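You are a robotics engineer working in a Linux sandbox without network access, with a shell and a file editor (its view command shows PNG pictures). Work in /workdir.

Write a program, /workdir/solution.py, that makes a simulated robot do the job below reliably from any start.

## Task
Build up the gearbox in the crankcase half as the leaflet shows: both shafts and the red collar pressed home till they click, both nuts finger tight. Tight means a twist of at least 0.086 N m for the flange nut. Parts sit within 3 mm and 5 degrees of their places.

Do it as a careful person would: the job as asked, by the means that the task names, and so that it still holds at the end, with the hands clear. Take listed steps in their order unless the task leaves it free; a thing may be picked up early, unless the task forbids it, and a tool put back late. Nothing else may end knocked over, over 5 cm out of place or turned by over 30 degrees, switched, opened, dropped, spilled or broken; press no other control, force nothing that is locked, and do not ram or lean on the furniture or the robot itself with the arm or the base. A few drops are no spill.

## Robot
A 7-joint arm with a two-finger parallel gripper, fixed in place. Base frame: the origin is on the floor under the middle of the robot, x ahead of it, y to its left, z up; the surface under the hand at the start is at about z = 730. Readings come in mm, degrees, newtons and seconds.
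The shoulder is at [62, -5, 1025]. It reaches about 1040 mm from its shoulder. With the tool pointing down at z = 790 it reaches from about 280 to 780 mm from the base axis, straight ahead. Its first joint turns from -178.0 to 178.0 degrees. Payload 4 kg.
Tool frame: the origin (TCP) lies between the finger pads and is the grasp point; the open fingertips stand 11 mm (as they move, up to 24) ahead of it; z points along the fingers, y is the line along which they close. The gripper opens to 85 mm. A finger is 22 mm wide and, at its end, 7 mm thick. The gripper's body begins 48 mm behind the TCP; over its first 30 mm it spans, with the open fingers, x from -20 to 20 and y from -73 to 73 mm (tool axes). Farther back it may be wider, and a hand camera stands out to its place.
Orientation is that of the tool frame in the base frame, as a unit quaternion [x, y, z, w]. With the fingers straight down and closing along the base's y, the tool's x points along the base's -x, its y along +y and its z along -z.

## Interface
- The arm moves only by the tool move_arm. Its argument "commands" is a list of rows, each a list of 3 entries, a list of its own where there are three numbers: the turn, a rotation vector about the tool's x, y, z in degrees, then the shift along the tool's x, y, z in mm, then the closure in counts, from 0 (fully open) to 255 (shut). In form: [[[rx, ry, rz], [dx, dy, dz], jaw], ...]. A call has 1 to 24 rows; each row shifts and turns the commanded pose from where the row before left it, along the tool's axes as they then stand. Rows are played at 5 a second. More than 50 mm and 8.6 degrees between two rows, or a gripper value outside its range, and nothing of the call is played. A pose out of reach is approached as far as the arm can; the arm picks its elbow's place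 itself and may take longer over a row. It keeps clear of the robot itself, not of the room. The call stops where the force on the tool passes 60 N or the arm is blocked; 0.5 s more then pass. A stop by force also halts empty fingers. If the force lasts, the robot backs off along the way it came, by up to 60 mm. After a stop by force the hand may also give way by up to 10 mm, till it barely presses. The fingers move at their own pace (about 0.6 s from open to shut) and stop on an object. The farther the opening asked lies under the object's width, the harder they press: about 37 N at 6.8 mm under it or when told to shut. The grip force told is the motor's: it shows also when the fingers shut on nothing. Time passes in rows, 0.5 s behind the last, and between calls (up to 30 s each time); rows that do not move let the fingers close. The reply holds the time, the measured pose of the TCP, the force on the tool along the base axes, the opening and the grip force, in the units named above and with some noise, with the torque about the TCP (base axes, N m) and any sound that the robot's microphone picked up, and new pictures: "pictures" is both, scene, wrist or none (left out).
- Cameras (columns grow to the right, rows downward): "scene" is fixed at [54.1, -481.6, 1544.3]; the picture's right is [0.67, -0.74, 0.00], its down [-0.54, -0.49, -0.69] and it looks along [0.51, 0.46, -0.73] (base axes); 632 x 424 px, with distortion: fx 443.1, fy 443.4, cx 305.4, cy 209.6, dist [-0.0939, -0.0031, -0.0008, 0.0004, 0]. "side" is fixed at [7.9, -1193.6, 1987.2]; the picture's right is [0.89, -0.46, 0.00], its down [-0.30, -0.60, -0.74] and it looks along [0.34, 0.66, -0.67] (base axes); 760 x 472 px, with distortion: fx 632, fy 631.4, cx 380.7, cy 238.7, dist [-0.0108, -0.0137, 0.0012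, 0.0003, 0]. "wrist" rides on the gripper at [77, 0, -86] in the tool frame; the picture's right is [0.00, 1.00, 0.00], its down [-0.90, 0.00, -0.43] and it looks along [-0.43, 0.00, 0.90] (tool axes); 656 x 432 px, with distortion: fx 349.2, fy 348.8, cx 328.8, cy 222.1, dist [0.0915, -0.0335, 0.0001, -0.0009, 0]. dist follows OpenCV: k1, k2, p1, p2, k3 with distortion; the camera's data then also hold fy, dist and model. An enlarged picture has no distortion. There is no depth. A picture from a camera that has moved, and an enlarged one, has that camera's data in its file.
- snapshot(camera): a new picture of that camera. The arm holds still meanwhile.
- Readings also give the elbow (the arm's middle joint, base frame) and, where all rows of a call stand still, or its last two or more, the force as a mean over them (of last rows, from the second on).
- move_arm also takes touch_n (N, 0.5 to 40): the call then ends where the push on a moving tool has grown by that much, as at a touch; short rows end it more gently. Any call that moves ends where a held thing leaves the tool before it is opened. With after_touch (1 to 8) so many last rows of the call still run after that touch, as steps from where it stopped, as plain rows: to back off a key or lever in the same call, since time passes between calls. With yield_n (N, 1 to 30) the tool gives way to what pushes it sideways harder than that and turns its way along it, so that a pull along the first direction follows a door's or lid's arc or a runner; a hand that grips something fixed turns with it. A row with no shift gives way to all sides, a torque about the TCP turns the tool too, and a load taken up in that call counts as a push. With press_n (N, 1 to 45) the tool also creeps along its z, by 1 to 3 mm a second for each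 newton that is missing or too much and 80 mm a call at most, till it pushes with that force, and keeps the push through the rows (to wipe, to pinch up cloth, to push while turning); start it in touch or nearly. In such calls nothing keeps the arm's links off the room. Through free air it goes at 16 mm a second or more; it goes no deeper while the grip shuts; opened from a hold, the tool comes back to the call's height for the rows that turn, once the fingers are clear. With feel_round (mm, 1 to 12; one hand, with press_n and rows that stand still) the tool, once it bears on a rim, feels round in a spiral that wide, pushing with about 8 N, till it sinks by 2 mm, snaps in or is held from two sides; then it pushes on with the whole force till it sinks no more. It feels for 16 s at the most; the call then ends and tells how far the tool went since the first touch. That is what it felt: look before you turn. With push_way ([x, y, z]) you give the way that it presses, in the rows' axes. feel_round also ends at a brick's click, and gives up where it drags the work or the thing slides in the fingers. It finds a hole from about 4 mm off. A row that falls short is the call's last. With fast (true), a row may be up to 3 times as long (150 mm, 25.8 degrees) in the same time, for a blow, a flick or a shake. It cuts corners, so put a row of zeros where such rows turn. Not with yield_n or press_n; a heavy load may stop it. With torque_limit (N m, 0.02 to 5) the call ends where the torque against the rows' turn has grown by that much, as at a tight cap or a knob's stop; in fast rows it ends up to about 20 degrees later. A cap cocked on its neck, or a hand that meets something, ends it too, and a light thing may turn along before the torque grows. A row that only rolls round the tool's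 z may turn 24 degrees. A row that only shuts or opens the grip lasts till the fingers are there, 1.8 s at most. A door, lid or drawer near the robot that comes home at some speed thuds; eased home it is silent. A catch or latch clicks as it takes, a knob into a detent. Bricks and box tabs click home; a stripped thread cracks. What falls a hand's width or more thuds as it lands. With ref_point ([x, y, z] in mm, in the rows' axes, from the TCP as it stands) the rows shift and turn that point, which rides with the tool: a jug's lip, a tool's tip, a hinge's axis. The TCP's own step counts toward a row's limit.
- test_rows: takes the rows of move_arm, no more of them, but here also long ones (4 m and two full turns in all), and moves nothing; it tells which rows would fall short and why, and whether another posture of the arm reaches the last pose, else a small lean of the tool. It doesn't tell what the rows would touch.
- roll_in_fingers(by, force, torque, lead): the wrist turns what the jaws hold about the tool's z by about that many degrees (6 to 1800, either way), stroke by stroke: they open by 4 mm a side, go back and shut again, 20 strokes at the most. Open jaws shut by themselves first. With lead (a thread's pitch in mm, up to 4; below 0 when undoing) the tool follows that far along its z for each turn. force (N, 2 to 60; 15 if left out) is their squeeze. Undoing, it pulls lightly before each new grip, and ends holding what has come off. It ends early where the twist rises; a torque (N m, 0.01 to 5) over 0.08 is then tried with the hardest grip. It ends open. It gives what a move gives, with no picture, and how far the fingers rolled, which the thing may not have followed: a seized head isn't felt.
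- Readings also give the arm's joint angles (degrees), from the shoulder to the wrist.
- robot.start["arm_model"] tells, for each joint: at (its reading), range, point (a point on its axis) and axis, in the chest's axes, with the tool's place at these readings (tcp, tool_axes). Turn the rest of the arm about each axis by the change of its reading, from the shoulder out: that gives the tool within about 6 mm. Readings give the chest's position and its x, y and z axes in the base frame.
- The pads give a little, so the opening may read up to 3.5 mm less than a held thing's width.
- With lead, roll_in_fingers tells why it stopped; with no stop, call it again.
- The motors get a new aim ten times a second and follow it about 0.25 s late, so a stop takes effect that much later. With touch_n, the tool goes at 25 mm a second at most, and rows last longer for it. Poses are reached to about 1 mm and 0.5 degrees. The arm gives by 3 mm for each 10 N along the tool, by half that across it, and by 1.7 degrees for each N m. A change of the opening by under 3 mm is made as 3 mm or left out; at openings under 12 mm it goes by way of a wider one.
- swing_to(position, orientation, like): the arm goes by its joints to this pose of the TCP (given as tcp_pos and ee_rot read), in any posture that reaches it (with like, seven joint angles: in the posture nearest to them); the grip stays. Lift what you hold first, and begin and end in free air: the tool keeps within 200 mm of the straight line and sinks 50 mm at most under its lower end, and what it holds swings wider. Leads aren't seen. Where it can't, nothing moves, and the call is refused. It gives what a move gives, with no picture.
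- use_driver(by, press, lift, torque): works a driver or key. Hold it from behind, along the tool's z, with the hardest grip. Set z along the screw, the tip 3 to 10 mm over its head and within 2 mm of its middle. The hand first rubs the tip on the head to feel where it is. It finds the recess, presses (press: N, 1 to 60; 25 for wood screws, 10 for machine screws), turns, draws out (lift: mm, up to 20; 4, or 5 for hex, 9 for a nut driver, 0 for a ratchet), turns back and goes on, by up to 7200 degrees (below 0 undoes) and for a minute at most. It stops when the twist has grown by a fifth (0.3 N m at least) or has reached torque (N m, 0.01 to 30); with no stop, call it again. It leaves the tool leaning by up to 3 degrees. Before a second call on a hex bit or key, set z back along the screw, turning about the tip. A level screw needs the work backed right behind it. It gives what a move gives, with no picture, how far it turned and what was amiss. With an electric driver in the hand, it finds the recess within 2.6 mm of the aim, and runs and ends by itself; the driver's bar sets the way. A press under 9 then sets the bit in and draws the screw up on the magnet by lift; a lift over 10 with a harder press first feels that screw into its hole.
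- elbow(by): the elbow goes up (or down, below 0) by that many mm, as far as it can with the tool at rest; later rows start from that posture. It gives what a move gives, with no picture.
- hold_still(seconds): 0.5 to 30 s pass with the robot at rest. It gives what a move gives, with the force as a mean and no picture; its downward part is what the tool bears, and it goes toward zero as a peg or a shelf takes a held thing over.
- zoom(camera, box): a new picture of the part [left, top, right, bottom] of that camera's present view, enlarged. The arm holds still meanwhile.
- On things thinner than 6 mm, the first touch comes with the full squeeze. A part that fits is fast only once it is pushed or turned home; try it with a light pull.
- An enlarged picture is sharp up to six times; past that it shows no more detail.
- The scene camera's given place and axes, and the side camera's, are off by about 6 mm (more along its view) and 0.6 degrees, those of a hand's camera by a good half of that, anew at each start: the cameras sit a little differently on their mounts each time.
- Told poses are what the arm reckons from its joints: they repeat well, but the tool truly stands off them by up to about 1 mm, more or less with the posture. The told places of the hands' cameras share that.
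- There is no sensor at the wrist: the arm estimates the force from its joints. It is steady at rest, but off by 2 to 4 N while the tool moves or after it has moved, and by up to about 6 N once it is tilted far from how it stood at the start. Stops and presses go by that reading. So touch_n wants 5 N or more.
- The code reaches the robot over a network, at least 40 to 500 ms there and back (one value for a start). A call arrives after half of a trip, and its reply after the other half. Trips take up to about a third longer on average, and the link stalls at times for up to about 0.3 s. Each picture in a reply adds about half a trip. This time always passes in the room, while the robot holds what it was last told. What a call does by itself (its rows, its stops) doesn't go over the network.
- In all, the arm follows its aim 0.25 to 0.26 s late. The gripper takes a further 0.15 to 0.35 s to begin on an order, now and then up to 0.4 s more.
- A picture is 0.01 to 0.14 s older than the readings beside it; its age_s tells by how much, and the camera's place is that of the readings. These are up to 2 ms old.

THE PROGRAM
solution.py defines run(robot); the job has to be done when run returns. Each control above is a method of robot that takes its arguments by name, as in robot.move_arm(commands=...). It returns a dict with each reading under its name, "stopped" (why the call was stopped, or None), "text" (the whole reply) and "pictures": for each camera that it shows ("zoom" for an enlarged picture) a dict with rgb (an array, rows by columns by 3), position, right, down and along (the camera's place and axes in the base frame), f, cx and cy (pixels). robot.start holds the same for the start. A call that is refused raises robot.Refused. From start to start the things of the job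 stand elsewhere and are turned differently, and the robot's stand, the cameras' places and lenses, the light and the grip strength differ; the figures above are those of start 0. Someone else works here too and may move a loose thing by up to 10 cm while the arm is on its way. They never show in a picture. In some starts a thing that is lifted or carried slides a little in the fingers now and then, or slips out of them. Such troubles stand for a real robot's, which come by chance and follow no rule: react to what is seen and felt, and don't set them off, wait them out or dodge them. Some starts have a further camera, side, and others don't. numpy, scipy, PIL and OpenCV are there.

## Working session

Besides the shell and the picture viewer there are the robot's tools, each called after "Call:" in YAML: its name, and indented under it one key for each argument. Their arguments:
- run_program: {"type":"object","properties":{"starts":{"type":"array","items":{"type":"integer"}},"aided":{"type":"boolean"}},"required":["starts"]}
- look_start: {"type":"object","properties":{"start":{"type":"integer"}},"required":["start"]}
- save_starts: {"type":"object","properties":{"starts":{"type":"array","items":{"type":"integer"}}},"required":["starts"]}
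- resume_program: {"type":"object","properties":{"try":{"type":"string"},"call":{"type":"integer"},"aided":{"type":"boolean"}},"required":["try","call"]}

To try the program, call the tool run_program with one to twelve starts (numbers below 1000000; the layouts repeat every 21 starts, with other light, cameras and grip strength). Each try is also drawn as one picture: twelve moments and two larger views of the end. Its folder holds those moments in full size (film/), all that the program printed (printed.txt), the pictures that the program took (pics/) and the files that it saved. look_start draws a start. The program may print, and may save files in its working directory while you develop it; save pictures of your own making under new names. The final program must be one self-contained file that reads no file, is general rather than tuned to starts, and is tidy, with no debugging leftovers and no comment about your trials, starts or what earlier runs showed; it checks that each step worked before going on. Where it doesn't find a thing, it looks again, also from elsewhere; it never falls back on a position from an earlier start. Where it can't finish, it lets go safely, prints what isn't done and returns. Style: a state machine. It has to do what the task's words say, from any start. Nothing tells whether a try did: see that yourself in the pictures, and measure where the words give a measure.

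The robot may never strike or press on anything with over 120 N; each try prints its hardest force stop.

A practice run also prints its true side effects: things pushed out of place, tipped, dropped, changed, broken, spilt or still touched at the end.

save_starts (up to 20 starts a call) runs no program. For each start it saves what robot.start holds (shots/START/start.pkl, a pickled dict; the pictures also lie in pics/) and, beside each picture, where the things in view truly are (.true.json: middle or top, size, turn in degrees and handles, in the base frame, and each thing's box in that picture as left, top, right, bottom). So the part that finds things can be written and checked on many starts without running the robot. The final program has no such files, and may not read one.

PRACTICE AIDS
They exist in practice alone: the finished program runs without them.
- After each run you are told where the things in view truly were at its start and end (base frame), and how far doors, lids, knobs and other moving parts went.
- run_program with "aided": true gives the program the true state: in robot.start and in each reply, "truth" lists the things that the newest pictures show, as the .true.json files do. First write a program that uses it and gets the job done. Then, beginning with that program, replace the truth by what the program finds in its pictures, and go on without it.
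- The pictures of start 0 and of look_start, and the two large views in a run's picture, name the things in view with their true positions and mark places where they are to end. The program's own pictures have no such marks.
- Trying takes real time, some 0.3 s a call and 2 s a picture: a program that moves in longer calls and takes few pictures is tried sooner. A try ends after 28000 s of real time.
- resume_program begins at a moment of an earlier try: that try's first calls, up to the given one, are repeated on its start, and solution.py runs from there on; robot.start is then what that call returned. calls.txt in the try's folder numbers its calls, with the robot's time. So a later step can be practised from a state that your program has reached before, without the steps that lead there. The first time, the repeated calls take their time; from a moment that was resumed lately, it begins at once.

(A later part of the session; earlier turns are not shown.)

```bash
cd /workdir && cat src/i_job.py
```

```text
# ---------------------------------------------------------------- the job

SURVEYS = ([(450, 160), (450, -190), (620, -190), (620, 160), (790, 160), (790, -190)],
           [(410, -210), (410, 250), (550, 250), (550, -210), (690, -210), (690, 250), (830, 250), (830, -150)])
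CALIBRATION_LOOKS = (330, 90, 0), (230, 90, -8), (230, 0, 22), (230, -90, -8), (330, -90, 0)
RUMMAGE_LOOKS = list(product((-90, -45, 0, 45, 90), (-18, -8, 12, 26, 38)))
DRAG_FORCE = 9
NUT_TORQUE = 0.18       # N m
CHECK_ANGLES = 90, 55   # between the camera's side and the case
MOST_VISITS = 14        # of one state within one step


class State(Enum):
    START = auto()
    SURVEY = auto()
    FIND_CASE = auto()
    CALIBRATE = auto()
    FIND = auto()
    RUMMAGE = auto()
    PICK = auto()
    RAKE = auto()
    DRAG = auto()
    CARRY = auto()
    THREAD = auto()
    SET_DOWN = auto()
    CHECK = auto()
    MESH = auto()
    PRESS = auto()
    TIGHTEN = auto()
    NEXT = auto()
    UNBLOCK = auto()
    FINISH = auto()
    DONE = auto()


class Job:
    """Each state is a method of the same name, which gives the next state."""

    def __init__(self, robot):
        self.robot = robot
        self.arm = Arm(robot)
        self.bench = Bench()
        self.steps = leaflet()      # those still to do
        self.built = CASE           # the case with what is in it
        self.case = None            # its pose
        self.rough_case = None      # its match and its shape in the survey
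        self.pictures = []          # of the last survey
        self.views = []
        self.random = np.random.default_rng(0)
        self.begin_step()

    def begin_step(self):
        self.visits = Counter()
        self.found = None           # the part's pose where it lies
        self.hint = None            # a place to look for it first
        self.surveyed = False       # the table has been surveyed since the part was last moved
        self.around = []            # tall things near it
        self.astray = False         # it does not stand as it was laid out, so that any hold on it is makeshift
        self.in_hand = None         # its pose in the tool frame
        self.misses = 0             # how often it has not gone onto its pin in this hold
        self.let_go = False         # it has left the fingers, and may be on its pin
        self.threaded = False       # it was on its pin when it left them
        self.level = None           # the height at which it sits on its pin
        self.driven = None          # what showed that it has been pressed or screwed home

    def left_at(self, place):
        self.hint, self.surveyed, self.misses = place * [1, 1, 0] + TABLE * UP, False, 0

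    @property
    def step(self):
        return self.steps[0]

    @property
    def part(self):
        return self.step.part

    def run(self):
        state = State.START
        while state is not State.DONE:
            self.visits[state] += 1
            if self.visits[state] > MOST_VISITS:
                state = State.FINISH
            try:
                state = getattr(self, state.name.lower())()
            except Slipped:
                print(f"The {self.part.name} slipped from the fingers.")
                self.left_at(self.arm.pose[:3, 3])
                self.let_go, self.threaded = True, False
                state = State.CHECK
            except (Blocked, self.robot.Refused):
                state = State.UNBLOCK

    def resume(self):
        if self.case is None:
            return State.SURVEY
        if self.arm.load is not None:
            return State.CARRY
        return State.CHECK if self.let_go else State.FIND

    # ------------------------------------------------------------ looking

    def start(self):
        self.arm.unwind()
        return State.SURVEY

    def survey(self):
        arm = self.arm
        if arm.load is None:
            arm.open(WIDE_OPEN)
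        self.pictures, views = [], []
        for x, y in SURVEYS[1 - self.visits[State.SURVEY] % 2]:
            place = np.array([x, y, TABLE])
            arm.look(place, 430, -azimuth(place), SIGHT_ANGLE)
            for box in HALVES:
                self.pictures.append(arm.picture(box))
                views.append(arm.past_the_fingers(self.pictures[-1]))
        arm.table_shade = table_shade_in(views)
        for view in views:
            view.table_shade = arm.table_shade
        self.bench.update(views)
        self.views, self.surveyed = views, True
        return State.FIND_CASE

    def assemblies(self):
        """What the case may look like now."""
        return [self.built.joined(self.part.shape, self.step.x, self.step.seat)] * self.let_go + [self.built]

    def find_case(self):
        if self.case is not None and any(match.edges > 0.7 for shape in self.assemblies()
                                         for match in ranked(shape, [self.case], self.views, 1)):
            return self.resume()
        places = self.bench.occupied(120, 4)
        places = places[np.linalg.norm(places - [600, 0, TABLE], axis=1) < 330]
        matches = [(match, shape) for shape in self.assemblies() for match in cases_in(shape, self.views, places)]
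        self.case = None
        if not matches:
            return State.SURVEY
        self.rough_case = max(matches, key=lambda entry: entry[0].score)
        return State.CALIBRATE

    def calibrate(self):
        """Looks at the case from several sides to learn how the camera sits, and which way round the case is."""
        arm, (rough, shape) = self.arm, self.rough_case
        middle = rough.pose[:3, 3] + 26 * UP
        poses, pictures, views = [], [], []
        for look in CALIBRATION_LOOKS:
            arm.look(middle, *look)
            poses.append(arm.pose)
            pictures.append(arm.close_up(middle, 55))
            views.append(arm.past_the_fingers(pictures[-1]))
        first = [fit(shape, rough.pose, [view], [5, 5, 0, 0, 0, 2], (2, 1)).pose for view in views]
        ways = ([fit(shape, pose @ way, [view], [0.8, 0.8, 4, 0.4, 0.4, 0.5]) for pose, view in zip(first, views)]
                for way in spun(180))
        matches = max(ways, key=lambda matches: sum(match.score for match in matches))
        if min(match.edges for match in matches) < 0.6:
            return State.SURVEY
        error, case, misfit = calibration(shape, views, [match.pose for match in matches], arm.mount_error)
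        if misfit > 0.6:
            return State.SURVEY
        shift = arm.frame_shift
        arm.align_frames(poses, pictures)
        arm.mount_error, self.case = error, shifted(case, arm.frame_shift - shift)
        self.views = [arm.view(picture) for picture in self.pictures]
        self.bench.update(self.views)
        return self.resume()

    def sight_case(self):
        """Measures the case anew from where the hand is. Tells whether it is still there."""
        view = self.arm.past_the_fingers(self.arm.picture(OVERVIEW))
        match = max((fit(shape, self.case, [view], [3, 3, 0, 0, 0, 1], (1.5, 0.7, 0.3)) for shape in self.assemblies()),
                    key=lambda match: match.edges)
        if match.edges > 0.65:
            self.case = match.pose
        return match.edges > 0.65

    def find(self):
        anyhow = self.visits[State.FIND] > 1
        places = [match.pose[:3, 3] for match in sightings(self.part, self.views, self.bench, anyhow)[:3]]
        for place in places if self.hint is None else [self.hint, *places]:
            self.found = self.inspect(place, anyhow)
            if self.found is not None:
                self.hint = self.found[:3, 3]
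                self.astray = self.found[2, 2] < 0.9
                return State.PICK
        self.hint = None
        return State.RUMMAGE if self.surveyed else State.SURVEY

    def inspect(self, place, anyhow):
        """Looks at the table round a place. Gives the part's pose if it is there."""
        arm, part = self.arm, self.part
        arm.open(WIDE_OPEN)
        arm.look(place, 350)
        overview = arm.view(arm.picture(OVERVIEW))
        before = self.bench.taken
        self.bench.update([overview])
        for match in sightings(part, [overview], self.bench, anyhow)[:2]:
            in_block = part in SHAFTS and match.pose[2, 2] > 0.9
            match = identified(part, match.pose, [self.close_view(match.pose)], slack_on_table(match.pose, 2, 2))
            if match and (in_block or match.free > 0.55 and match.edges + match.free > 1.75 * anyhow):
                pose = match.pose
                self.bench.taken = before
                overview.hide(part.shape.body, pose)
                self.bench.update([overview])
                self.around = self.tall_things([overview], pose)
                return pose
        return None

    def close_view(self, pose):
        shape = self.part.shape
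        radius = np.hypot(shape.radius, shape.height / 2) + 8
        return self.arm.past_the_fingers(self.arm.close_up(carry(pose, shape.centre)[0], radius))

    def rummage(self):
        """Looks from several sides for a part that has fallen into the case, or on or against another thing."""
        part, shape = self.part, self.part.shape
        spots = [(self.case[:3, 3], 120 + shape.radius)]
        spots += [(match.pose[:3, 3], 36) for match in sightings(part, self.views, self.bench, True)[:2]]
        self.arm.open(WIDE_OPEN)
        for spot, half in spots:
            places = at_height(square_grid(half, 6 if part is BRIDGE else 3) + spot[:2], TABLE)
            places = places[widened(self.bench.taken, 10)[cells_of(places)] > 0]
            views = self.look_round(spot * [1, 1, 0] + (TABLE + 20) * UP, places + 20 * UP, 250 + half)
            self.around = self.block_in(views)
            grounds = [heights_of([(thing, self.case), *self.around]) for thing in (CASE, self.built)]
            grounds.append(np.maximum(grounds[-1], LOW * self.bench.taken))
            matches = strays(part, views, places, grounds, on_edge=self.visits[State.RUMMAGE] % 2 == 0)
            for pose in [match.pose for match in matches if match.edges > 0.65 and self.is_loose(match.pose)][:2]:
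                views = self.look_round(carry(pose, shape.centre)[0], carry(pose, shape.body), 230 + shape.radius, pose)
                match = identified(part, pose, showing(shape, pose, views), [1.5, 1.5, 1.5, 6, 6, 4])
                if match and self.is_loose(match.pose):
                    self.found, self.astray = match.pose, True
                    return State.PICK
        return State.SURVEY

    def look_round(self, place, points, distance, pose=None):
        """Three unlike views of a place that show the most of some points; close-ups if the part's pose is given."""
        arm, views = self.arm, []
        hands = np.array([arm.looking_at(place, distance, *look) for look in RUMMAGE_LOOKS])
        sights = (hands @ arm.mount)[:, :3, 3] - place
        rays = unit(sights)[:, None, None] * np.arange(0, 120, 5)[:, None] + thinned(points, 100)[:, None]
        seen = self.depth_in_gearbox(rays.reshape(-1, 3)).reshape(rays.shape[:3]).max(axis=2) < 0
        wanted, merits = np.ones(seen.shape[1]), ramp(strain(hands), 1.1, 0.95)
        for _ in range(3):
            best = np.argmax(merits * (1 + seen @ wanted))
            wanted[seen[best]] *= 0.5 if pose is None else 1
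            merits *= ramp(angle_between(sights, sights[best]), 0, 20)
            arm.travel(hands[best])
            view = arm.past_the_fingers(arm.picture(OVERVIEW)) if pose is None else self.close_view(pose)
            views.append(view.hide_behind(self.built, self.case))
        return views

    def depth_in_gearbox(self, points):
        return self.built.depth(carry(np.linalg.inv(self.case), points))

    def is_loose(self, pose):
        """Whether the part can lie at a pose, which it cannot where the table or the gearbox is."""
        points = carry(pose, self.part.shape.core)
        return np.mean(self.depth_in_gearbox(points) > 0) < 0.35 and points[:, 2].min() > TABLE - 3

    def block_in(self, views):
        return [(BLOCK, block.pose) for block in blocks_in(views, self.bench)[:1] if block.colours > 0.6]

    def tall_things(self, views, but):
        """The block and the shafts and tubes that stand about, except the one at a pose."""
        things = self.block_in(views)
        if self.part is DARK_SHAFT:
            things += [(BRIGHT_SHAFT.shape, pose @ socket) for _, pose in things for socket in SOCKETS]
        if any(step.part is TUBE for step in self.steps):
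            tubes = sightings(TUBE, views, self.bench, anyhow=False)
            things += [(TUBE.shape, tube.pose) for tube in tubes if tube.score > 2.2]
        return [(shape, pose) for shape, pose in things
                if shape is BLOCK or np.linalg.norm(pose[:3, 3] - but[:3, 3]) > self.part.shape.radius]

    # ------------------------------------------------------------ fetching

    def relief(self, things=(), without=False):
        """How high things stand on the table, with or without the part that was found."""
        taken = self.bench.without(self.part.shape, self.found) if without else self.bench.taken
        return Relief(taken & ~self.bench.off_the_table(), [(self.built, self.case), *things])

    def plan_seat(self, in_hand, relief):
        """How to let the part go on its pin, with the camera facing the case."""
        step = self.step
        targets = self.case @ step.pose(step.seat) @ spun(360 if self.part is BRIDGE else 15)
        ahead = self.arm.mount[:3, 3] + 180 * turn(y=-SIGHT_ANGLE)[:, 2]
        aside = np.linalg.norm((carry(targets @ np.linalg.inv(in_hand), ahead)[:, 0] - self.case[:3, 3])[:, :2], axis=1)
        slack = max(step.mouth - step.seat - 1.5 * self.part.shape.height, step.travel + 2)
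        return plan_release(self.part, in_hand, targets, aside / 80, relief, slack)

    def free_spot(self):
        shape = self.part.shape
        return self.bench.free_spot(max(shape.radius, shape.height / 2), self.arm.pose[:3, 3])

    def may_be_fitted(self):
        """A part that is astray is first stood on the table, except a shaft, which would not stand."""
        return not self.astray or self.part in SHAFTS

    def choose_grasp(self, relief):
        """The best grasp that serves to fit the part; else the best that serves to lay it down."""
        part, spot = self.part, self.free_spot()
        for narrow in (False, True):
            best, least = None, np.inf
            for grasp in plan_grasps(part, self.found, relief, narrow):
                in_hand = squared_up(part, grasp.hand, grasp.pose)
                if self.may_be_fitted() and not narrow and self.plan_seat(in_hand, relief):
                    return grasp
                release = grasp.cost < least and plan_set_down(part, in_hand, spot, relief)
                if release and grasp.cost + release.cost < least:
                    best, least = grasp, grasp.cost + release.cost
            if best:
                self.astray = True
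                return best
        return None

    def pick(self):
        arm, part = self.arm, self.part
        self.let_go = False
        grasp = self.choose_grasp(self.relief(self.around, without=True))
        if grasp is None:
            return State.RAKE
        hand, pose = grasp.hand, grasp.pose
        arm.open(part.width + grasp.play)
        gap = carry(pose, part.shape.body)[:, 2].max() + 4 - carry(hand, hand_points(round(arm.width)))[:, 2].min()
        near = shifted(hand, gap * upward_along_pads(hand))
        arm.travel(near)
        arm.approach(near, 0, 0.1 * grasp.play + 0.1)
        arm.line(hand, 3, touch_n=9)
        if arm.off(hand) > 3:
            arm.line(near, 5)
            return State.DRAG if self.astray and self.visits[State.PICK] % 2 == 0 else State.FIND
        arm.shut()
        if not part.width - 6 < arm.width < part.width + 4:
            arm.open(part.width + grasp.play)
            return State.FIND
        self.hold(squared_up(part, arm.pose, pose))
        if self.astray and not self.draw_out():
            arm.open(part.width + grasp.play)
            return State.DRAG
        self.bench.taken = self.bench.without(part.shape, self.found)
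        return State.CARRY

    def draw_out(self):
        """Eases the held part out from between other things, or back if it is caught. Tells whether it came."""
        arm, start = self.arm, self.arm.pose
        path = way_out(self.part.shape, start @ self.in_hand, self.depth_in_gearbox)
        caught = arm.play(path @ np.linalg.inv(self.in_hand), touch_n=20) and arm.pose[2, 3] < start[2, 3] + 25
        if caught:
            arm.line(start, 3, touch_n=12)
        return not caught

    def hold(self, in_hand):
        arm, shape = self.arm, self.part.shape
        self.in_hand = in_hand
        arm.load, arm.held_width = carry(in_hand, thinned(shape.body, 600)), arm.width
        arm.hang = np.linalg.norm(arm.load, axis=1).max() * shape.slender

    def rake(self):
        """Draws a part that is too far out to be taken towards the base, with the open fingers behind it."""
        arm = self.arm
        on_table = carry(self.found, self.part.shape.body)[:, 2].min() < TABLE + 4
        stroke = on_table and plan_rake(self.part, self.found, self.relief(self.around, without=True))
        if not stroke:
            return State.DRAG
        start, end = stroke
        arm.open(RAKE_WIDTH)
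        arm.travel(start)
        arm.approach(start, 20, 1)
        arm.line(start, 3, touch_n=8)
        if arm.off(start) < 3:
            arm.line(end, 4, touch_n=14)
            self.left_at((self.found + arm.pose - start)[:3, 3])
            arm.line(shifted(arm.pose, 8 * unit((start - end)[:3, 3])), 4)
        return State.FIND

    def drag(self):
        """Slides a part that the fingers cannot get round into the open, with the shut fingers on its top."""
        arm = self.arm
        stroke = plan_drag(self.part, self.found, self.relief(self.around, without=True), self.depth_in_gearbox,
                           self.random)
        if stroke is None:
            return State.SURVEY
        start, end = stroke
        arm.rise()
        arm.shut()
        arm.travel(start)
        arm.approach(start, 8, 0.7)
        if arm.line(shifted(start, -6 * UP), 1.5, touch_n=6):
            arm.push(DRAG_FORCE, rows=3)
            arm.line(shifted(arm.pose, (end - start)[:3, 3]), 2, **arm.downward(DRAG_FORCE))
        arm.rise()
        return State.FIND

    def measure_hold(self):
        """Measures how the part sits in the fingers. Tells whether it could."""
        arm, shape = self.arm, self.part.shape
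        pose = arm.pose @ self.in_hand
        view = arm.view(arm.close_up(carry(pose, shape.centre)[0], 0.6 * max(shape.radius, shape.height / 2) + 18))
        match = in_the_fingers(self.part, pose, view)
        if match.edges < 0.8 or match.colours < 0.4:
            return False
        self.hold(np.linalg.inv(arm.pose) @ match.pose)
        return True

    def carry(self):
        """Brings the part over its place, and measures both there."""
        arm = self.arm
        if self.misses or self.astray:      # the part shows more plainly against the bare table
            spot = self.free_spot()
            arm.look(spot + 150 * turn(z=azimuth(spot))[:, 0], 200)
            if not self.measure_hold():
                return State.SET_DOWN
        plan = self.plan_seat(self.in_hand, self.relief())
        if plan is None or self.misses > 2 or not self.may_be_fitted():
            return State.SET_DOWN
        self.astray = False
        expected = self.in_hand
        arm.travel(plan.pose @ np.linalg.inv(expected))
        if not self.sight_case() and self.visits[State.CARRY] == 1:
            return State.SURVEY
        if not self.measure_hold() and not self.misses:
            self.misses += 1
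            return State.CARRY
        return State.CARRY if angle_between(expected[:3, 2], self.in_hand[:3, 2]) > 6 else State.THREAD

    def set_down(self):
        arm, spot = self.arm, self.free_spot()
        plan = plan_set_down(self.part, self.in_hand, spot, self.relief())
        if plan is None:
            hand = pose_of(spot, hand_axes(azimuth(spot)))
            hand[2, 3] += TABLE + 1 - carry(hand, np.vstack([arm.load, hand_points(round(arm.width))]))[:, 2].min()
        else:
            hand = shifted(plan.pose, plan.rise * UP) @ np.linalg.inv(self.in_hand)
        arm.travel(hand)
        arm.approach(hand, 12, 1.5)
        arm.line(shifted(hand, -3 * UP), 1.5, touch_n=6)
        arm.open(self.part.width + 2 * PLAY)
        self.left_at(spot)
        return State.FIND

    # ------------------------------------------------------------ fitting

    def thread(self):
        arm, step = self.arm, self.step
        plan = self.plan_seat(self.in_hand, self.relief())
        if plan is None:
            return State.SET_DOWN
        target, rise = plan.pose, plan.rise
        # Keep the spin that the hand has now, unless the part has only one.
        if self.part is not BRIDGE:
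            now = (arm.pose @ self.in_hand)[:3, :3]
            target = pose_of(target[:3, 3], turn_between(now[:, 2], UP) @ now)

        def hand_at(height):
            return shifted(target, UP * (height - step.seat)) @ np.linalg.inv(self.in_hand)

        def height():
            return (arm.pose @ self.in_hand)[2, 3] - TABLE

        arm.clicked = False
        self.misses += 1
        entered, low = step.mouth - 3.5, step.seat + max(rise, step.travel)
        arm.approach(hand_at(step.mouth), 4, 0.6)
        arm.line(hand_at(step.mouth - 5), 1.5, touch_n=6)
        if height() > entered:
            arm.push(8, rows=3, feel_round=3)
        if height() > entered:
            return State.CARRY
        for _ in range(2):
            if height() > low + 1:
                down = low - 2 * (rise < 2) - height()
                arm.line(shifted(arm.pose, UP * down), 2.5, touch_n=6)
        if height() > max(low + 4, step.mouth - 1.2 * self.part.shape.height):
            return State.CARRY
        self.left_at(arm.pose[:3, 3])
        self.let_go, self.threaded, self.driven = True, True, "it clicked" if arm.clicked else None
        arm.open(self.part.width + PLAY)
        return State.CHECK

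    def bearing_to_case(self, place, angle):
        """The bearing nearest to zero at which the hand at a place makes an angle with the case."""
        return wrapped(heading(self.case[:3, 0]) + angle - azimuth(place), 180)

    def check(self):
        arm, step = self.arm, self.step
        shape = self.part.shape
        middle = carry(self.case @ step.pose(step.seat + 4), UP * 0.7 * shape.height)[0]
        arm.rise()
        arm.open(WIDE_OPEN)
        for angle in CHECK_ANGLES:
            arm.look(middle, 200, self.bearing_to_case(middle, angle), -15)
            if not self.sight_case() and self.visits[State.CHECK] == 1:
                return State.SURVEY
            view = arm.view(arm.close_up(middle, min(shape.radius, 40) + shape.height / 4 + 12))
            self.level = level_of(step, self.case, view.hide_behind(self.built, self.case), self.threaded)
            if self.level is not None:
                break
        else:
            return State.FIND
        if self.level < step.seat + 4 and (self.driven or not step.travel):
            return State.NEXT
        if self.part in MATES:
            return State.MESH
        return State.TIGHTEN if self.part is NUT else State.PRESS

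    def fingertips_at(self, x, height, width):
        """The upright hand pose with the fingertips at a height in the case, closing across it."""
        place = (self.case @ [x, 0, height + fingertip(width), 1])[:3]
        return pose_of(place, hand_axes(azimuth(place) + self.bearing_to_case(place, 0)))

    def mesh(self):
        """Rocks the bright gear of the pair, so that the dark one's teeth drop between its own."""
        arm, mate = self.arm, MATES[self.part]
        hand = self.fingertips_at(BRIGHT, self.step.seat + 4, mate.width)
        arm.open(mate.width + PLAY)
        arm.travel(hand)
        arm.approach(hand, 20, 0.6)
        arm.line(hand, 2, touch_n=8)
        if arm.off(hand) < 2:
            arm.shut()
            arm.play([hand @ pose_of(axes=turn(z=13 * swing)) for swing in np.sin(np.linspace(0, 4 * np.pi, 24))])
            arm.open(mate.width + PLAY)
        return State.CHECK

    def press(self):
        """Presses on the part's top, astride its pin, till it clicks or has sunk to its seat."""
        arm, step, part = self.arm, self.step, self.part
        width = part.bore + 1.3 if part.bore else 0
        hand = self.fingertips_at(step.x, self.level + part.shape.height, width)
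        arm.open(width)
        arm.travel(hand)
        arm.clicked = False
        arm.approach(hand, 5, 0.6)
        arm.line(shifted(hand, UP * (step.seat - self.level - 4)), 1.5, touch_n=6)
        for force in (15, 25, 35, 45) if step.travel else (12,):
            arm.push(force)
            if arm.clicked:
                self.driven = "it clicked"
                return State.CHECK
        if step.travel and self.visits[State.PRESS] > 2:
            self.driven = "it goes no deeper, but no click was heard"
        return State.CHECK

    def tighten(self):
        arm = self.arm
        place = self.fingertips_at(self.step.x, self.level + NUT.hold[0], NUT.width)[:3, 3]
        hand = pose_of(place, hand_axes(azimuth(place)))
        arm.open(NUT.width + PLAY)
        arm.travel(hand)
        arm.approach(hand, 12, 0.6)
        arm.line(hand, 2, touch_n=8)
        if arm.off(hand) > 2:
            return State.CHECK
        arm.settle(hand, 0.6)
        stops = 0
        for _ in range(7):
            reply = arm.read(self.robot.roll_in_fingers(by=1800, force=15, torque=NUT_TORQUE, lead=1.25))
            stops = stops + 1 if "torque asked for" in str(reply["stopped"]) else 0
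            self.driven = f"it bears a twist of {NUT_TORQUE} N m" if stops == 2 else None
            if self.driven or arm.pose[2, 3] < hand[2, 3] - (self.level - self.step.seat) - 3:
                break
        return State.CHECK

    def next(self):
        step = self.steps.pop(0)
        print(f"The {step.part.name} is in place" + (f": {self.driven}." if self.driven else "."))
        self.built = self.built.joined(step.part.shape, step.x, step.seat)
        self.begin_step()
        return State.FIND if self.steps else State.FINISH

    # ------------------------------------------------------------ trouble and the end

    def unblock(self):
        self.arm.unwind()
        return self.resume()

    def finish(self):
        arm = self.arm
        try:
            if arm.load is not None:
                self.set_down()
            arm.unwind()
        except (Slipped, Blocked, self.robot.Refused):
            print("The arm could not draw back as planned.")
        if self.steps:
            print("Not done:", ", ".join(step.part.name for step in self.steps))
        return State.DONE


def run(robot):
    Job(robot).run()
```

```bash
cd /workdir && cat src/d_vision.py && cat rl.py && ls runs/021_start29 && ls runs/021_start29/pics | head -40
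```

```text
# ---------------------------------------------------------------- pictures

# Each colour is a line, with a width, in the plane of log(red / green) and log(blue / green),
# both taken against the table's colour so that the light's cast drops out.
COLOURS = {
    "table": ((0.0, 0.0), (-0.01, 0.0), 0.06),
    "grey": ((0.15, 0.12), (0.21, -0.02), 0.06),
    "dark": ((0.14, 0.16), (0.2, 0.05), 0.09),
    "red": ((0.68, -0.05), (1.17, -0.15), 0.18),
    "yellow": ((0.23, -0.35), (0.33, -1.25), 0.08),
    "bronze": ((0.36, -0.3), (0.63, -1.3), 0.09),
    "brass": ((0.22, -0.16), (0.25, -0.25), 0.06),
    "green": ((-0.12, -0.15), (-0.3, -0.36), 0.08),
    "blue": ((0.02, 0.36), (-0.2, 0.55), 0.1),
    "wood": ((0.34, -0.08), (0.42, -0.25), 0.08),
}
# Log(green) against the table's, from where a colour is ruled out to where it is allowed.
BRIGHTNESS = {"table": (-1.0, -0.7), "grey": (-0.6, -0.3), "dark": (0.4, 0.1)}
SHINY, GLARE = ("grey", "bronze", "brass"), (0.4, 0.55)
FAR = 9999


def shades(rgb):
    """Log(red / green), log(blue / green) and log(green) of colours."""
    red, green, blue = np.moveaxis(np.log(rgb.astype(np.float32) + 6), -1, 0)
    return np.stack([red - green, blue - green, green], axis=-1)


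def sample(image, u, v):
    return cv2.remap(image, np.atleast_2d(u), np.atleast_2d(v), cv2.INTER_LINEAR)


class View:
    """An undistorted picture with its camera."""

    def __init__(self, rgb, lens, pose, table_shade):
        self.rgb, self.lens, self.pose, self.table_shade = rgb, lens, pose, table_shade
        self.eye = pose[:3, 3]
        self.matrix = lens @ np.linalg.inv(pose)[:3]
        self.range = np.full(rgb.shape[:2], FAR, np.uint16)     # the depth up to which each pixel sees

    def project(self, points, pose=np.eye(4)):
        """Pixel columns, rows and depths of points given in a pose's frame, or in each of several."""
        matrix = np.tensordot(self.matrix, pose, (1, -2)).astype(np.float32)
        u, v, depth = np.tensordot(matrix, at_height(points, 1).astype(np.float32), (-1, 1))
        scale = 1 / np.maximum(depth, 1)
        return u * scale, v * scale, depth

    def sample(self, image, points, pose=np.eye(4)):
        u, v, _ = self.project(points, pose)
        return sample(image, u, v)

    def frames(self, u, v):
        return (u > 1) & (v > 1) & (u < self.rgb.shape[1] - 2) & (v < self.rgb.shape[0] - 2)

    def shows(self, points, pose=np.eye(4)):
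        u, v, depth = self.project(points, pose)
        inside = self.frames(u, v)
        inside[inside] = depth[inside] < self.range[v[inside].astype(int), u[inside].astype(int)]
        return inside

    def hide(self, points, pose):
        """Leaves out what a convex thing covers in the picture."""
        hull = cv2.convexHull(np.column_stack(self.project(points, pose)[:2]).astype(np.int32))
        cv2.fillConvexPoly(self.range, hull, 0)
        cv2.polylines(self.range, [hull], True, 0, int(3 * self.pixels_per_mm(pose[:3, 3])) + 2)

    def hide_behind(self, shape, pose):
        """Leaves out what lies behind a thing."""
        u, v, depth = self.project(shape.body[self.shows(shape.body, pose)], pose)
        ranges = np.full_like(self.range, FAR)
        np.minimum.at(ranges, (v.astype(int), u.astype(int)), (depth + 6).astype(np.uint16))
        size = 2 * int(1.3 * self.pixels_per_mm(carry(pose, shape.centre))) + 1
        self.range = np.minimum(self.range, cv2.erode(ranges, np.ones((size, size), np.uint8)))
        return self

    def pixels_per_mm(self, place):
        return self.lens[0, 0] / np.linalg.norm(place - self.eye)

    @lru_cache(64)
    def match(self, colour):
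        """How well each pixel has the colour, from 0 to 255."""
        shade = shades(cv2.GaussianBlur(self.rgb, (0, 0), 0.6)) - self.table_shade
        start, end, width = (np.array(value, np.float32) for value in COLOURS[colour])
        offset, line = shade[..., :2] - start, end - start
        along = np.clip(offset @ line / (line @ line), 0, 1)
        match = ramp(np.linalg.norm(offset - along[..., None] * line, axis=-1), 2 * width, width)
        if colour in BRIGHTNESS:
            match *= ramp(shade[..., 2], *BRIGHTNESS[colour])
        if colour in SHINY:
            match = np.maximum(match, 0.85 * ramp(shade[..., 2], *GLARE))
        return (255 * match).astype(np.uint8)

    @lru_cache(16)
    def gradients(self, scale):
        """The structure tensor of the colours, evened out so that faint edges count too."""
        blur = 0.7 * 1.25 ** scale
        smooth = cv2.GaussianBlur(np.sqrt(self.rgb.astype(np.float32)), (0, 0), blur)
        gx, gy = (cv2.Sobel(smooth, -1, *order) * (blur / 8) for order in ((1, 0), (0, 1)))
        tensor = np.dstack([np.einsum("ijk,ijk->ij", a, b) for a, b in ((gx, gx), (gx, gy), (gy, gy))])
        level = cv2.GaussianBlur(tensor[..., 0] + tensor[..., 2], (0, 0), 4 * blur)
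        return tensor / (level + 0.01)[..., None]

    def aspect(self, shape, pose, most=400):
        eye = np.linalg.solve(pose, [*self.eye, 1])[:3]
        return Aspect(shape, eye, most, lambda points: self.shows(points, pose))

    def edge_score(self, aspect, poses, blur):
        """The mean strength of the picture's edges along the aspect's, at each pose."""
        if len(aspect.edges) < 20:
            return np.zeros(len(poses))
        u, v, _ = start = self.project(aspect.edges[:, :3], poses)
        du, dv, _ = np.subtract(self.project(aspect.edges[:, :3] + aspect.edges[:, 3:], poses), start)
        tensor = sample(self.gradients(max(round(np.log(blur / 0.7) / np.log(1.25)), 0)), u, v)
        across = tensor[..., 0] * dv * dv - 2 * tensor[..., 1] * du * dv + tensor[..., 2] * du * du
        return np.sqrt(np.maximum(across, 0) / (du * du + dv * dv + 1e-9)).mean(axis=1)

    def share(self, colour, points, poses):
        return self.sample(self.match(colour), points, poses).mean(axis=1) / 255

    def colour_score(self, aspect, poses):
        """How well the picture has all the aspect's colours in their places, at each pose."""
        shares = [self.share(colour, points, poses) for colour, points in aspect.patches.items()]
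        return np.prod(shares, axis=0) ** (1 / len(shares)) if shares else np.zeros(len(poses))

    def rough_score(self, aspect, poses, on_table):
        """A quick score for many poses: only those with the right colours have their edges tried."""
        score = self.colour_score(aspect, poses)
        if on_table:
            score *= 0.3 + 0.7 * self.share("table", aspect.surround, poses)
        good = score > 0.15
        if good.any():
            blur = self.pixels_per_mm(self.eye * [1, 1, 0] + TABLE * UP) * (1 if on_table else 1.3)
            score[good] *= 0.5 * on_table + self.edge_score(aspect, poses[good], blur)
        return score * good


@dataclass
class Match:
    """A pose of a shape, and how well the pictures' edges, its colours and free table round it bear it out."""
    pose: np.ndarray
    edges: float
    colours: float
    free: float

    @property
    def score(self):
        return self.edges + self.colours + self.free


def varied(pose, centre, changes):
    """The pose shifted along its own axes, and turned about a point of the thing, by each row of changes."""
    steps = np.tile(np.eye(4), (len(changes), 1, 1))
    steps[:, :3, :3] = Rotation.from_rotvec(changes[:, 3:], degrees=True).as_matrix()
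    steps[:, :3, 3] = centre + changes[:, :3] - steps[:, :3, :3] @ centre
    return pose @ steps


def maximise(score, spread, rounds=14, count=120):
    """A cross-entropy search that prefers small changes. Gives the best change found."""
    random = np.random.default_rng(0)
    free = np.flatnonzero(spread)
    best, root = np.zeros(len(free)), np.diag(spread[free])
    changes = np.zeros((count, len(spread)))
    for _ in range(rounds):
        tries = best + random.standard_normal((count, len(free))) @ root.T
        tries[0] = best
        changes[:, free] = tries
        elite = tries[np.argsort(0.012 * np.sum((tries / spread[free]) ** 2, axis=1) - score(changes))[:count // 8]]
        steps = elite - best
        root = np.linalg.cholesky(0.8 * steps.T @ steps / len(steps) + 0.2 * root @ root.T)
        best = elite.mean(axis=0)
    changes[0, free] = best
    return changes[0]


def fit(shape, pose, views, spread, blurs=(0.5, 0.15), pivot=None):
    """Refines a pose, from coarse to fine.

    The spread tells how far it may be off along and about its own x, y and z.
    """
    spread, pivot = np.array(spread, float), shape.centre if pivot is None else pivot
    for blur in blurs:
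        seen = [(view, view.aspect(shape, pose), blur * view.pixels_per_mm(pose[:3, 3])) for view in views]

        def scores(changes):
            poses = varied(pose, pivot, changes)
            return np.mean([(view.edge_score(aspect, poses, pixels), view.colour_score(aspect, poses))
                            for view, aspect, pixels in seen], axis=0)

        change = maximise(lambda changes: [1, 0.5] @ scores(changes), spread)[None]
        edges, colours = scores(change)[:, 0]
        pose, spread = varied(pose, pivot, change)[0], spread / 3
    free = np.mean([view.share("table", aspect.surround, pose[None]) for view, aspect, _ in seen])
    return Match(pose, edges, colours, free)


def laid(shape, rests, places):
    """For each way of lying, the poses that have the shape's middle over the places."""
    for rest in rests:
        poses = np.tile(rest, (len(places), 1, 1))
        poses[:, :3, 3] += places - carry(rest, shape.centre) * [1, 1, 0]
        yield poses


def search(shape, batches, views, count, on_table=True):
    """Tries batches of poses that differ only in place. Gives the best few that lie apart."""
    found, aspects = [], {}
    for poses in filter(len, batches):
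        up = tuple(poses[0, 2, :3].round(3))
        if up not in aspects:
            aspects[up] = Aspect(shape, shape.centre + 400 * np.array(up), 48)
        middles, (totals, weights) = carry(poses, shape.centre)[:, 0], np.zeros((2, len(poses)))
        for view in views:
            shown = np.flatnonzero(view.frames(*view.project(middles)[:2]))
            for chunk in np.array_split(shown, len(shown) // 4000 + 1) if len(shown) else ():
                weight = ramp(view.shows(aspects[up].edges[:12, :3], poses[chunk]).mean(axis=1), 0.5, 1) ** 2
                totals[chunk] += weight * view.rough_score(aspects[up], poses[chunk], on_table)
                weights[chunk] += weight
        totals /= np.maximum(weights, 0.7)
        found += [(totals[index], poses[index].copy()) for index in np.argsort(-totals)[:50 * count] if totals[index]]
    best, apart = [], np.clip(shape.radius, 10, 25)
    for _, pose in sorted(found, key=lambda entry: -entry[0]):
        if all(np.linalg.norm(carry(pose, shape.centre) - carry(other, shape.centre)) > apart for other in best):
            best.append(pose)
            if len(best) == count:
                break
    return best
"""dev: read logs of runs"""
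from core import *
from dl import mont,und
import pickle,glob,json,time,sys
np.set_printoptions(suppress=True,linewidth=200,precision=2)
NAMES={'red ringed bright gear':'rb','red ringed dark gear':'rd'}
def getlog(run):
    d=pickle.load(open(f'runs/{run}/log.pkl','rb'))
    files=sorted(glob.glob(f'runs/{run}/pics/*_zoom.png'),key=lambda f:int(f.split('/')[-1].split('_')[0])); z=[e for e in d['log'] if e[0]=='zoom' and 'refused' not in e[2]]
    for e,f in zip(z,files[len(files)-len(z):]): e[2]['pictures']['zoom']['file']=f
    return d
def zoom(e):
    p=dict(e[2]['pictures']['zoom']); p['rgb']=np.ascontiguousarray(cv2.imread(p['file'])[...,::-1]); return p
def rgb(run,i,cam='zoom'):
    return np.ascontiguousarray(cv2.imread(f'runs/{run}/pics/{i:03d}_{cam}.png')[...,::-1])
def pic(run,i,cam='zoom',log=None):
    p=dict(log[i][2]['pictures'][cam]) if log else json.load(open(f'runs/{run}/pics/{i:03d}_{cam}.json'))
    p['rgb']=rgb(run,i,cam); return p
def plain(p,shade=None):
    return View(p['rgb'],np.array([[p['f'],0,p['cx']],[0,p['f'],p['cy']],[0,0,1]]),told_camera(p),shade)
def tcp(r): return pose_of(r['tcp_pos'],Rotation.from_quat(r['ee_rot']).as_matrix())
def draw(v,shape,pose,k=1,im=None,col=(0,255,255)):
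    im=cv2.resize(v.rgb,None,fx=k,fy=k,interpolation=cv2.INTER_CUBIC) if im is None else im; s=v.aspect(shape,pose,1500)
    for u,w,_ in zip(*v.project(s.edges[:,:3],pose)): cv2.circle(im,(int((u+.5)*k*4-2),int((w+.5)*k*4-2)),3,col,-1,cv2.LINE_AA,2)
    return im
calls.txt
film
film.png
log.pkl
pics
printed.txt
solution.py
000_scene.json
000_scene.png
000_side.json
000_side.png
000_wrist.json
000_wrist.png
004_zoom.json
004_zoom.png
005_zoom.json
005_zoom.png
008_zoom.json
008_zoom.png
009_zoom.json
009_zoom.png
011_zoom.json
011_zoom.png
012_zoom.json
012_zoom.png
015_zoom.json
015_zoom.png
016_zoom.json
016_zoom.png
018_zoom.json
018_zoom.png
019_zoom.json
019_zoom.png
022_zoom.json
022_zoom.png
023_zoom.json
023_zoom.png
026_zoom.json
026_zoom.png
028_zoom.json
028_zoom.png
031_zoom.json
031_zoom.png
033_zoom.json
033_zoom.png
036_zoom.json
036_zoom.png
```

```bash
cd /workdir && cat own.py replay.py t52.py && sed -n 1,40p runs/021_start29/calls.txt | cut -c1-200 && cat dev_trace.py dev_log.py
```

```text
"""dev: replay a run with its own program up to a call, and keep the job's state for the current code"""
import sys,importlib.util,pickle,os,numpy as np
from replay import Replay,End
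import core
def own(run,upto,state=None):
    """The job as it was when call upto+1 was about to be made (or on entering a state after call upto)."""
    f=f'runs/{run}/job_{upto}_{state}.pkl'
    if not os.path.exists(f):
        spec=importlib.util.spec_from_file_location('sol',f'runs/{run}/solution.py'); S=importlib.util.module_from_spec(spec); sys.modules['sol']=S; spec.loader.exec_module(S)
        r=Replay(run,upto+1); j=S.Job(r)
        if state:
            g=getattr(S.Job,state)
            def stop(self):
                if r.i>=upto: raise End('state')
                return g(self)
            setattr(S.Job,state,stop)
        try: j.run()
        except End as e: print('end',e)
        names=[s.part.name+str(s.x) for s in S.leaflet()]; a=j.arm
        pickle.dump(dict(steps=[names.index(s.part.name+str(s.x)) for s in j.steps],solids=len(j.built.solids),taken=j.bench.taken,pictures=j.pictures,
            around=[('BLOCK' if s is S.BLOCK else 'TUBE' if s is S.TUBE.shape else 'BRIGHT_SHAFT',p) for s,p in j.around],visits={k.name:v for k,v in j.visits.items()},
            job={k:getattr(j,k) for k in('case','found','hint','astray','in_hand','misses','let_go','level','driven')},
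            arm={k:getattr(a,k) for k in('jaw','load','held_width','table_shade','pose','width','mount','mount_error','frame_shift')}),open(f,'wb'))
    d=pickle.load(open(f,'rb')); r=Replay(run); r.i=upto; j=core.Job(r); L=core.leaflet()
    j.steps=[L[i] for i in d['steps']]; vars(j).update(d['job']); vars(j.arm).update(d['arm']); j.bench.taken=d['taken']; j.pictures=d['pictures']; j.views=[j.arm.view(p) for p in j.pictures]
    j.visits.update({core.State[k]:v for k,v in d['visits'].items()})
    j.around=[(getattr(getattr(core,n),'shape',getattr(core,n)),p) for n,p in d['around']]
    for s in L:
        if len(j.built.solids)<d['solids']: j.built=j.built.joined(s.part.shape,s.x,s.seat)
    return j
"""dev: run the current code against a recorded log, as long as the kinds of calls agree"""
from rl import *
class End(BaseException): pass
class Replay:
    class Refused(Exception): pass
    def __init__(self,run,upto=10**9):
        self.L=getlog(run)['log']; self.i=0; self.upto=upto; self.start=dict(self.L[0][2]); self.start['pictures']={'wrist':dict(self.start['pictures']['wrist'],rgb=np.zeros((432,656,3),np.uint8))}
    def __getattr__(self,name):
        def call(**kw):
            self.i+=1
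            if self.i>=min(len(self.L),self.upto) or self.L[self.i][0]!=name: raise End(f'{self.i} {name}')
            e=self.L[self.i]
            if 'refused' in e[2]: raise self.Refused(e[2]['refused'])
            return dict(e[2],pictures={'zoom':zoom(e)}) if name=='zoom' else e[2]
        return call
from rl import *
import os
runs=[r for r in sorted(os.listdir('runs')) if r[:3] in('017','019','020') and os.path.exists(f'runs/{r}/log.pkl')]
for run in runs[int(sys.argv[1]):int(sys.argv[2])]:
    r=__import__('replay').Replay(run); j=Job(r); N=getlog(run)['notes']
    c=[n[0] for n in N if n[1]=='state' and n[2]=='find'][0]
    true=[n[6] for n in N if n[1]=='fit' and n[2]=='case' and n[0]>c][0]
    old=[n[5] for n in N if n[1]=='fit' and n[2]=='case'][0]
    a=j.arm; L=r.L; views=[]
    for i in range(1,20):
        if L[i][0]=='zoom': views.append(a.past_the_fingers(zoom(L[i])))
        else: a.read(L[i][2])
    sh=table_shade_in(views)
    for v in views: v.table_shade=sh
    j.views=views; j.bench.update(views); t=time.time(); j.find_case(); m=j.rough_case[0]
    f=lambda p:(np.linalg.norm((p-true)[:3,3]).round(1).item(),round(float(wrapped(heading(p[:3,0])-heading(true[:3,0]),180)),1))
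    print(run,'old',f(old),'new',f(m.pose),round(m.edges,2),round(m.colours,2),round(time.time()-t,1))
1 7.7 s swing_to
2 9.9 s move_arm
3 10.0 s zoom
4 10.2 s zoom
5 13.2 s move_arm
6 13.3 s zoom
7 13.6 s zoom
8 15.6 s move_arm
9 15.7 s zoom
10 15.9 s zoom
11 19.0 s move_arm
12 19.1 s zoom
13 19.2 s zoom
14 21.5 s move_arm
15 21.6 s zoom
16 21.8 s zoom
17 24.7 s move_arm
18 24.8 s zoom
19 25.0 s zoom
20 32.4 s move_arm
21 32.5 s zoom
22 34.2 s move_arm
23 34.3 s zoom
24 37.8 s move_arm
25 37.9 s zoom
26 41.3 s move_arm
27 41.5 s zoom
28 43.1 s move_arm
29 43.2 s zoom
30 48.6 s move_arm
31 48.7 s zoom
32 48.9 s zoom
33 52.5 s move_arm
34 52.6 s zoom
35 52.8 s zoom
36 54.6 s move_arm
37 54.7 s zoom
38 54.9 s zoom
39 58.5 s move_arm
40 58.6 s zoom
import time
NOTES = []
def note(*a):
    try: n = len(REC.log) - 1; REC.notes.append((n, *a))
    except NameError: NOTES.append(a)
def shape_name(shape):
    for s in leaflet():
        if s.part.shape is shape: return s.part.name
    return 'block' if shape is BLOCK else 'case'
_fit = fit
def fit(shape, pose, views, spread, blurs=(0.5, 0.15), pivot=None):
    m = _fit(shape, pose, views, spread, blurs, pivot)
    if len(blurs) > 1: note('fit', shape_name(shape), float(m.edges), float(m.colours), pose, m.pose, float(m.free))
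    return m
_level_of = level_of
def level_of(step, case, view, expected):
    l = _level_of(step, case, view, expected); note('level', step.part.name, None if l is None else l - step.seat); return l
def _wrap(name):
    f = getattr(Job, name)
    def g(self):
        note('state', name, self.part.name if self.steps else '', time.time()); return f(self)
    setattr(Job, name, g)
for _s in State:
    if _s is not State.DONE: _wrap(_s.name.lower())
import pickle, time, traceback
class Recorder:
    def __init__(self, robot):
        self.robot, self.Refused, self.start, self.log, self.notes = robot, robot.Refused, robot.start, [], []
        self.log.append(('start', {}, self.slim(robot.start)))
    def slim(self, r):
        r = dict(r)
        if r.get('pictures'):
            r['pictures'] = {k: {a: b for a, b in p.items() if a != 'rgb'} for k, p in r['pictures'].items()}
        return r
    def __getattr__(self, name):
        def call(**kw):
            try:
                r = getattr(self.robot, name)(**kw)
            except self.Refused as e:
                self.log.append((name, kw, {'refused': str(e)})); raise
            self.log.append((name, kw, self.slim(r)))
            return r
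        return call
    def save(self):
        pickle.dump(dict(log=self.log, notes=self.notes), open('log.pkl', 'wb'))
_run = run
def run(robot):
    global REC
    REC = Recorder(robot)
    try:
        _run(REC)
    except Exception:
        print('EXC', ' | '.join(l.strip() for l in traceback.format_exc().splitlines()[-7:] if '^' not in l)[:500])
    finally:
        REC.save()
```

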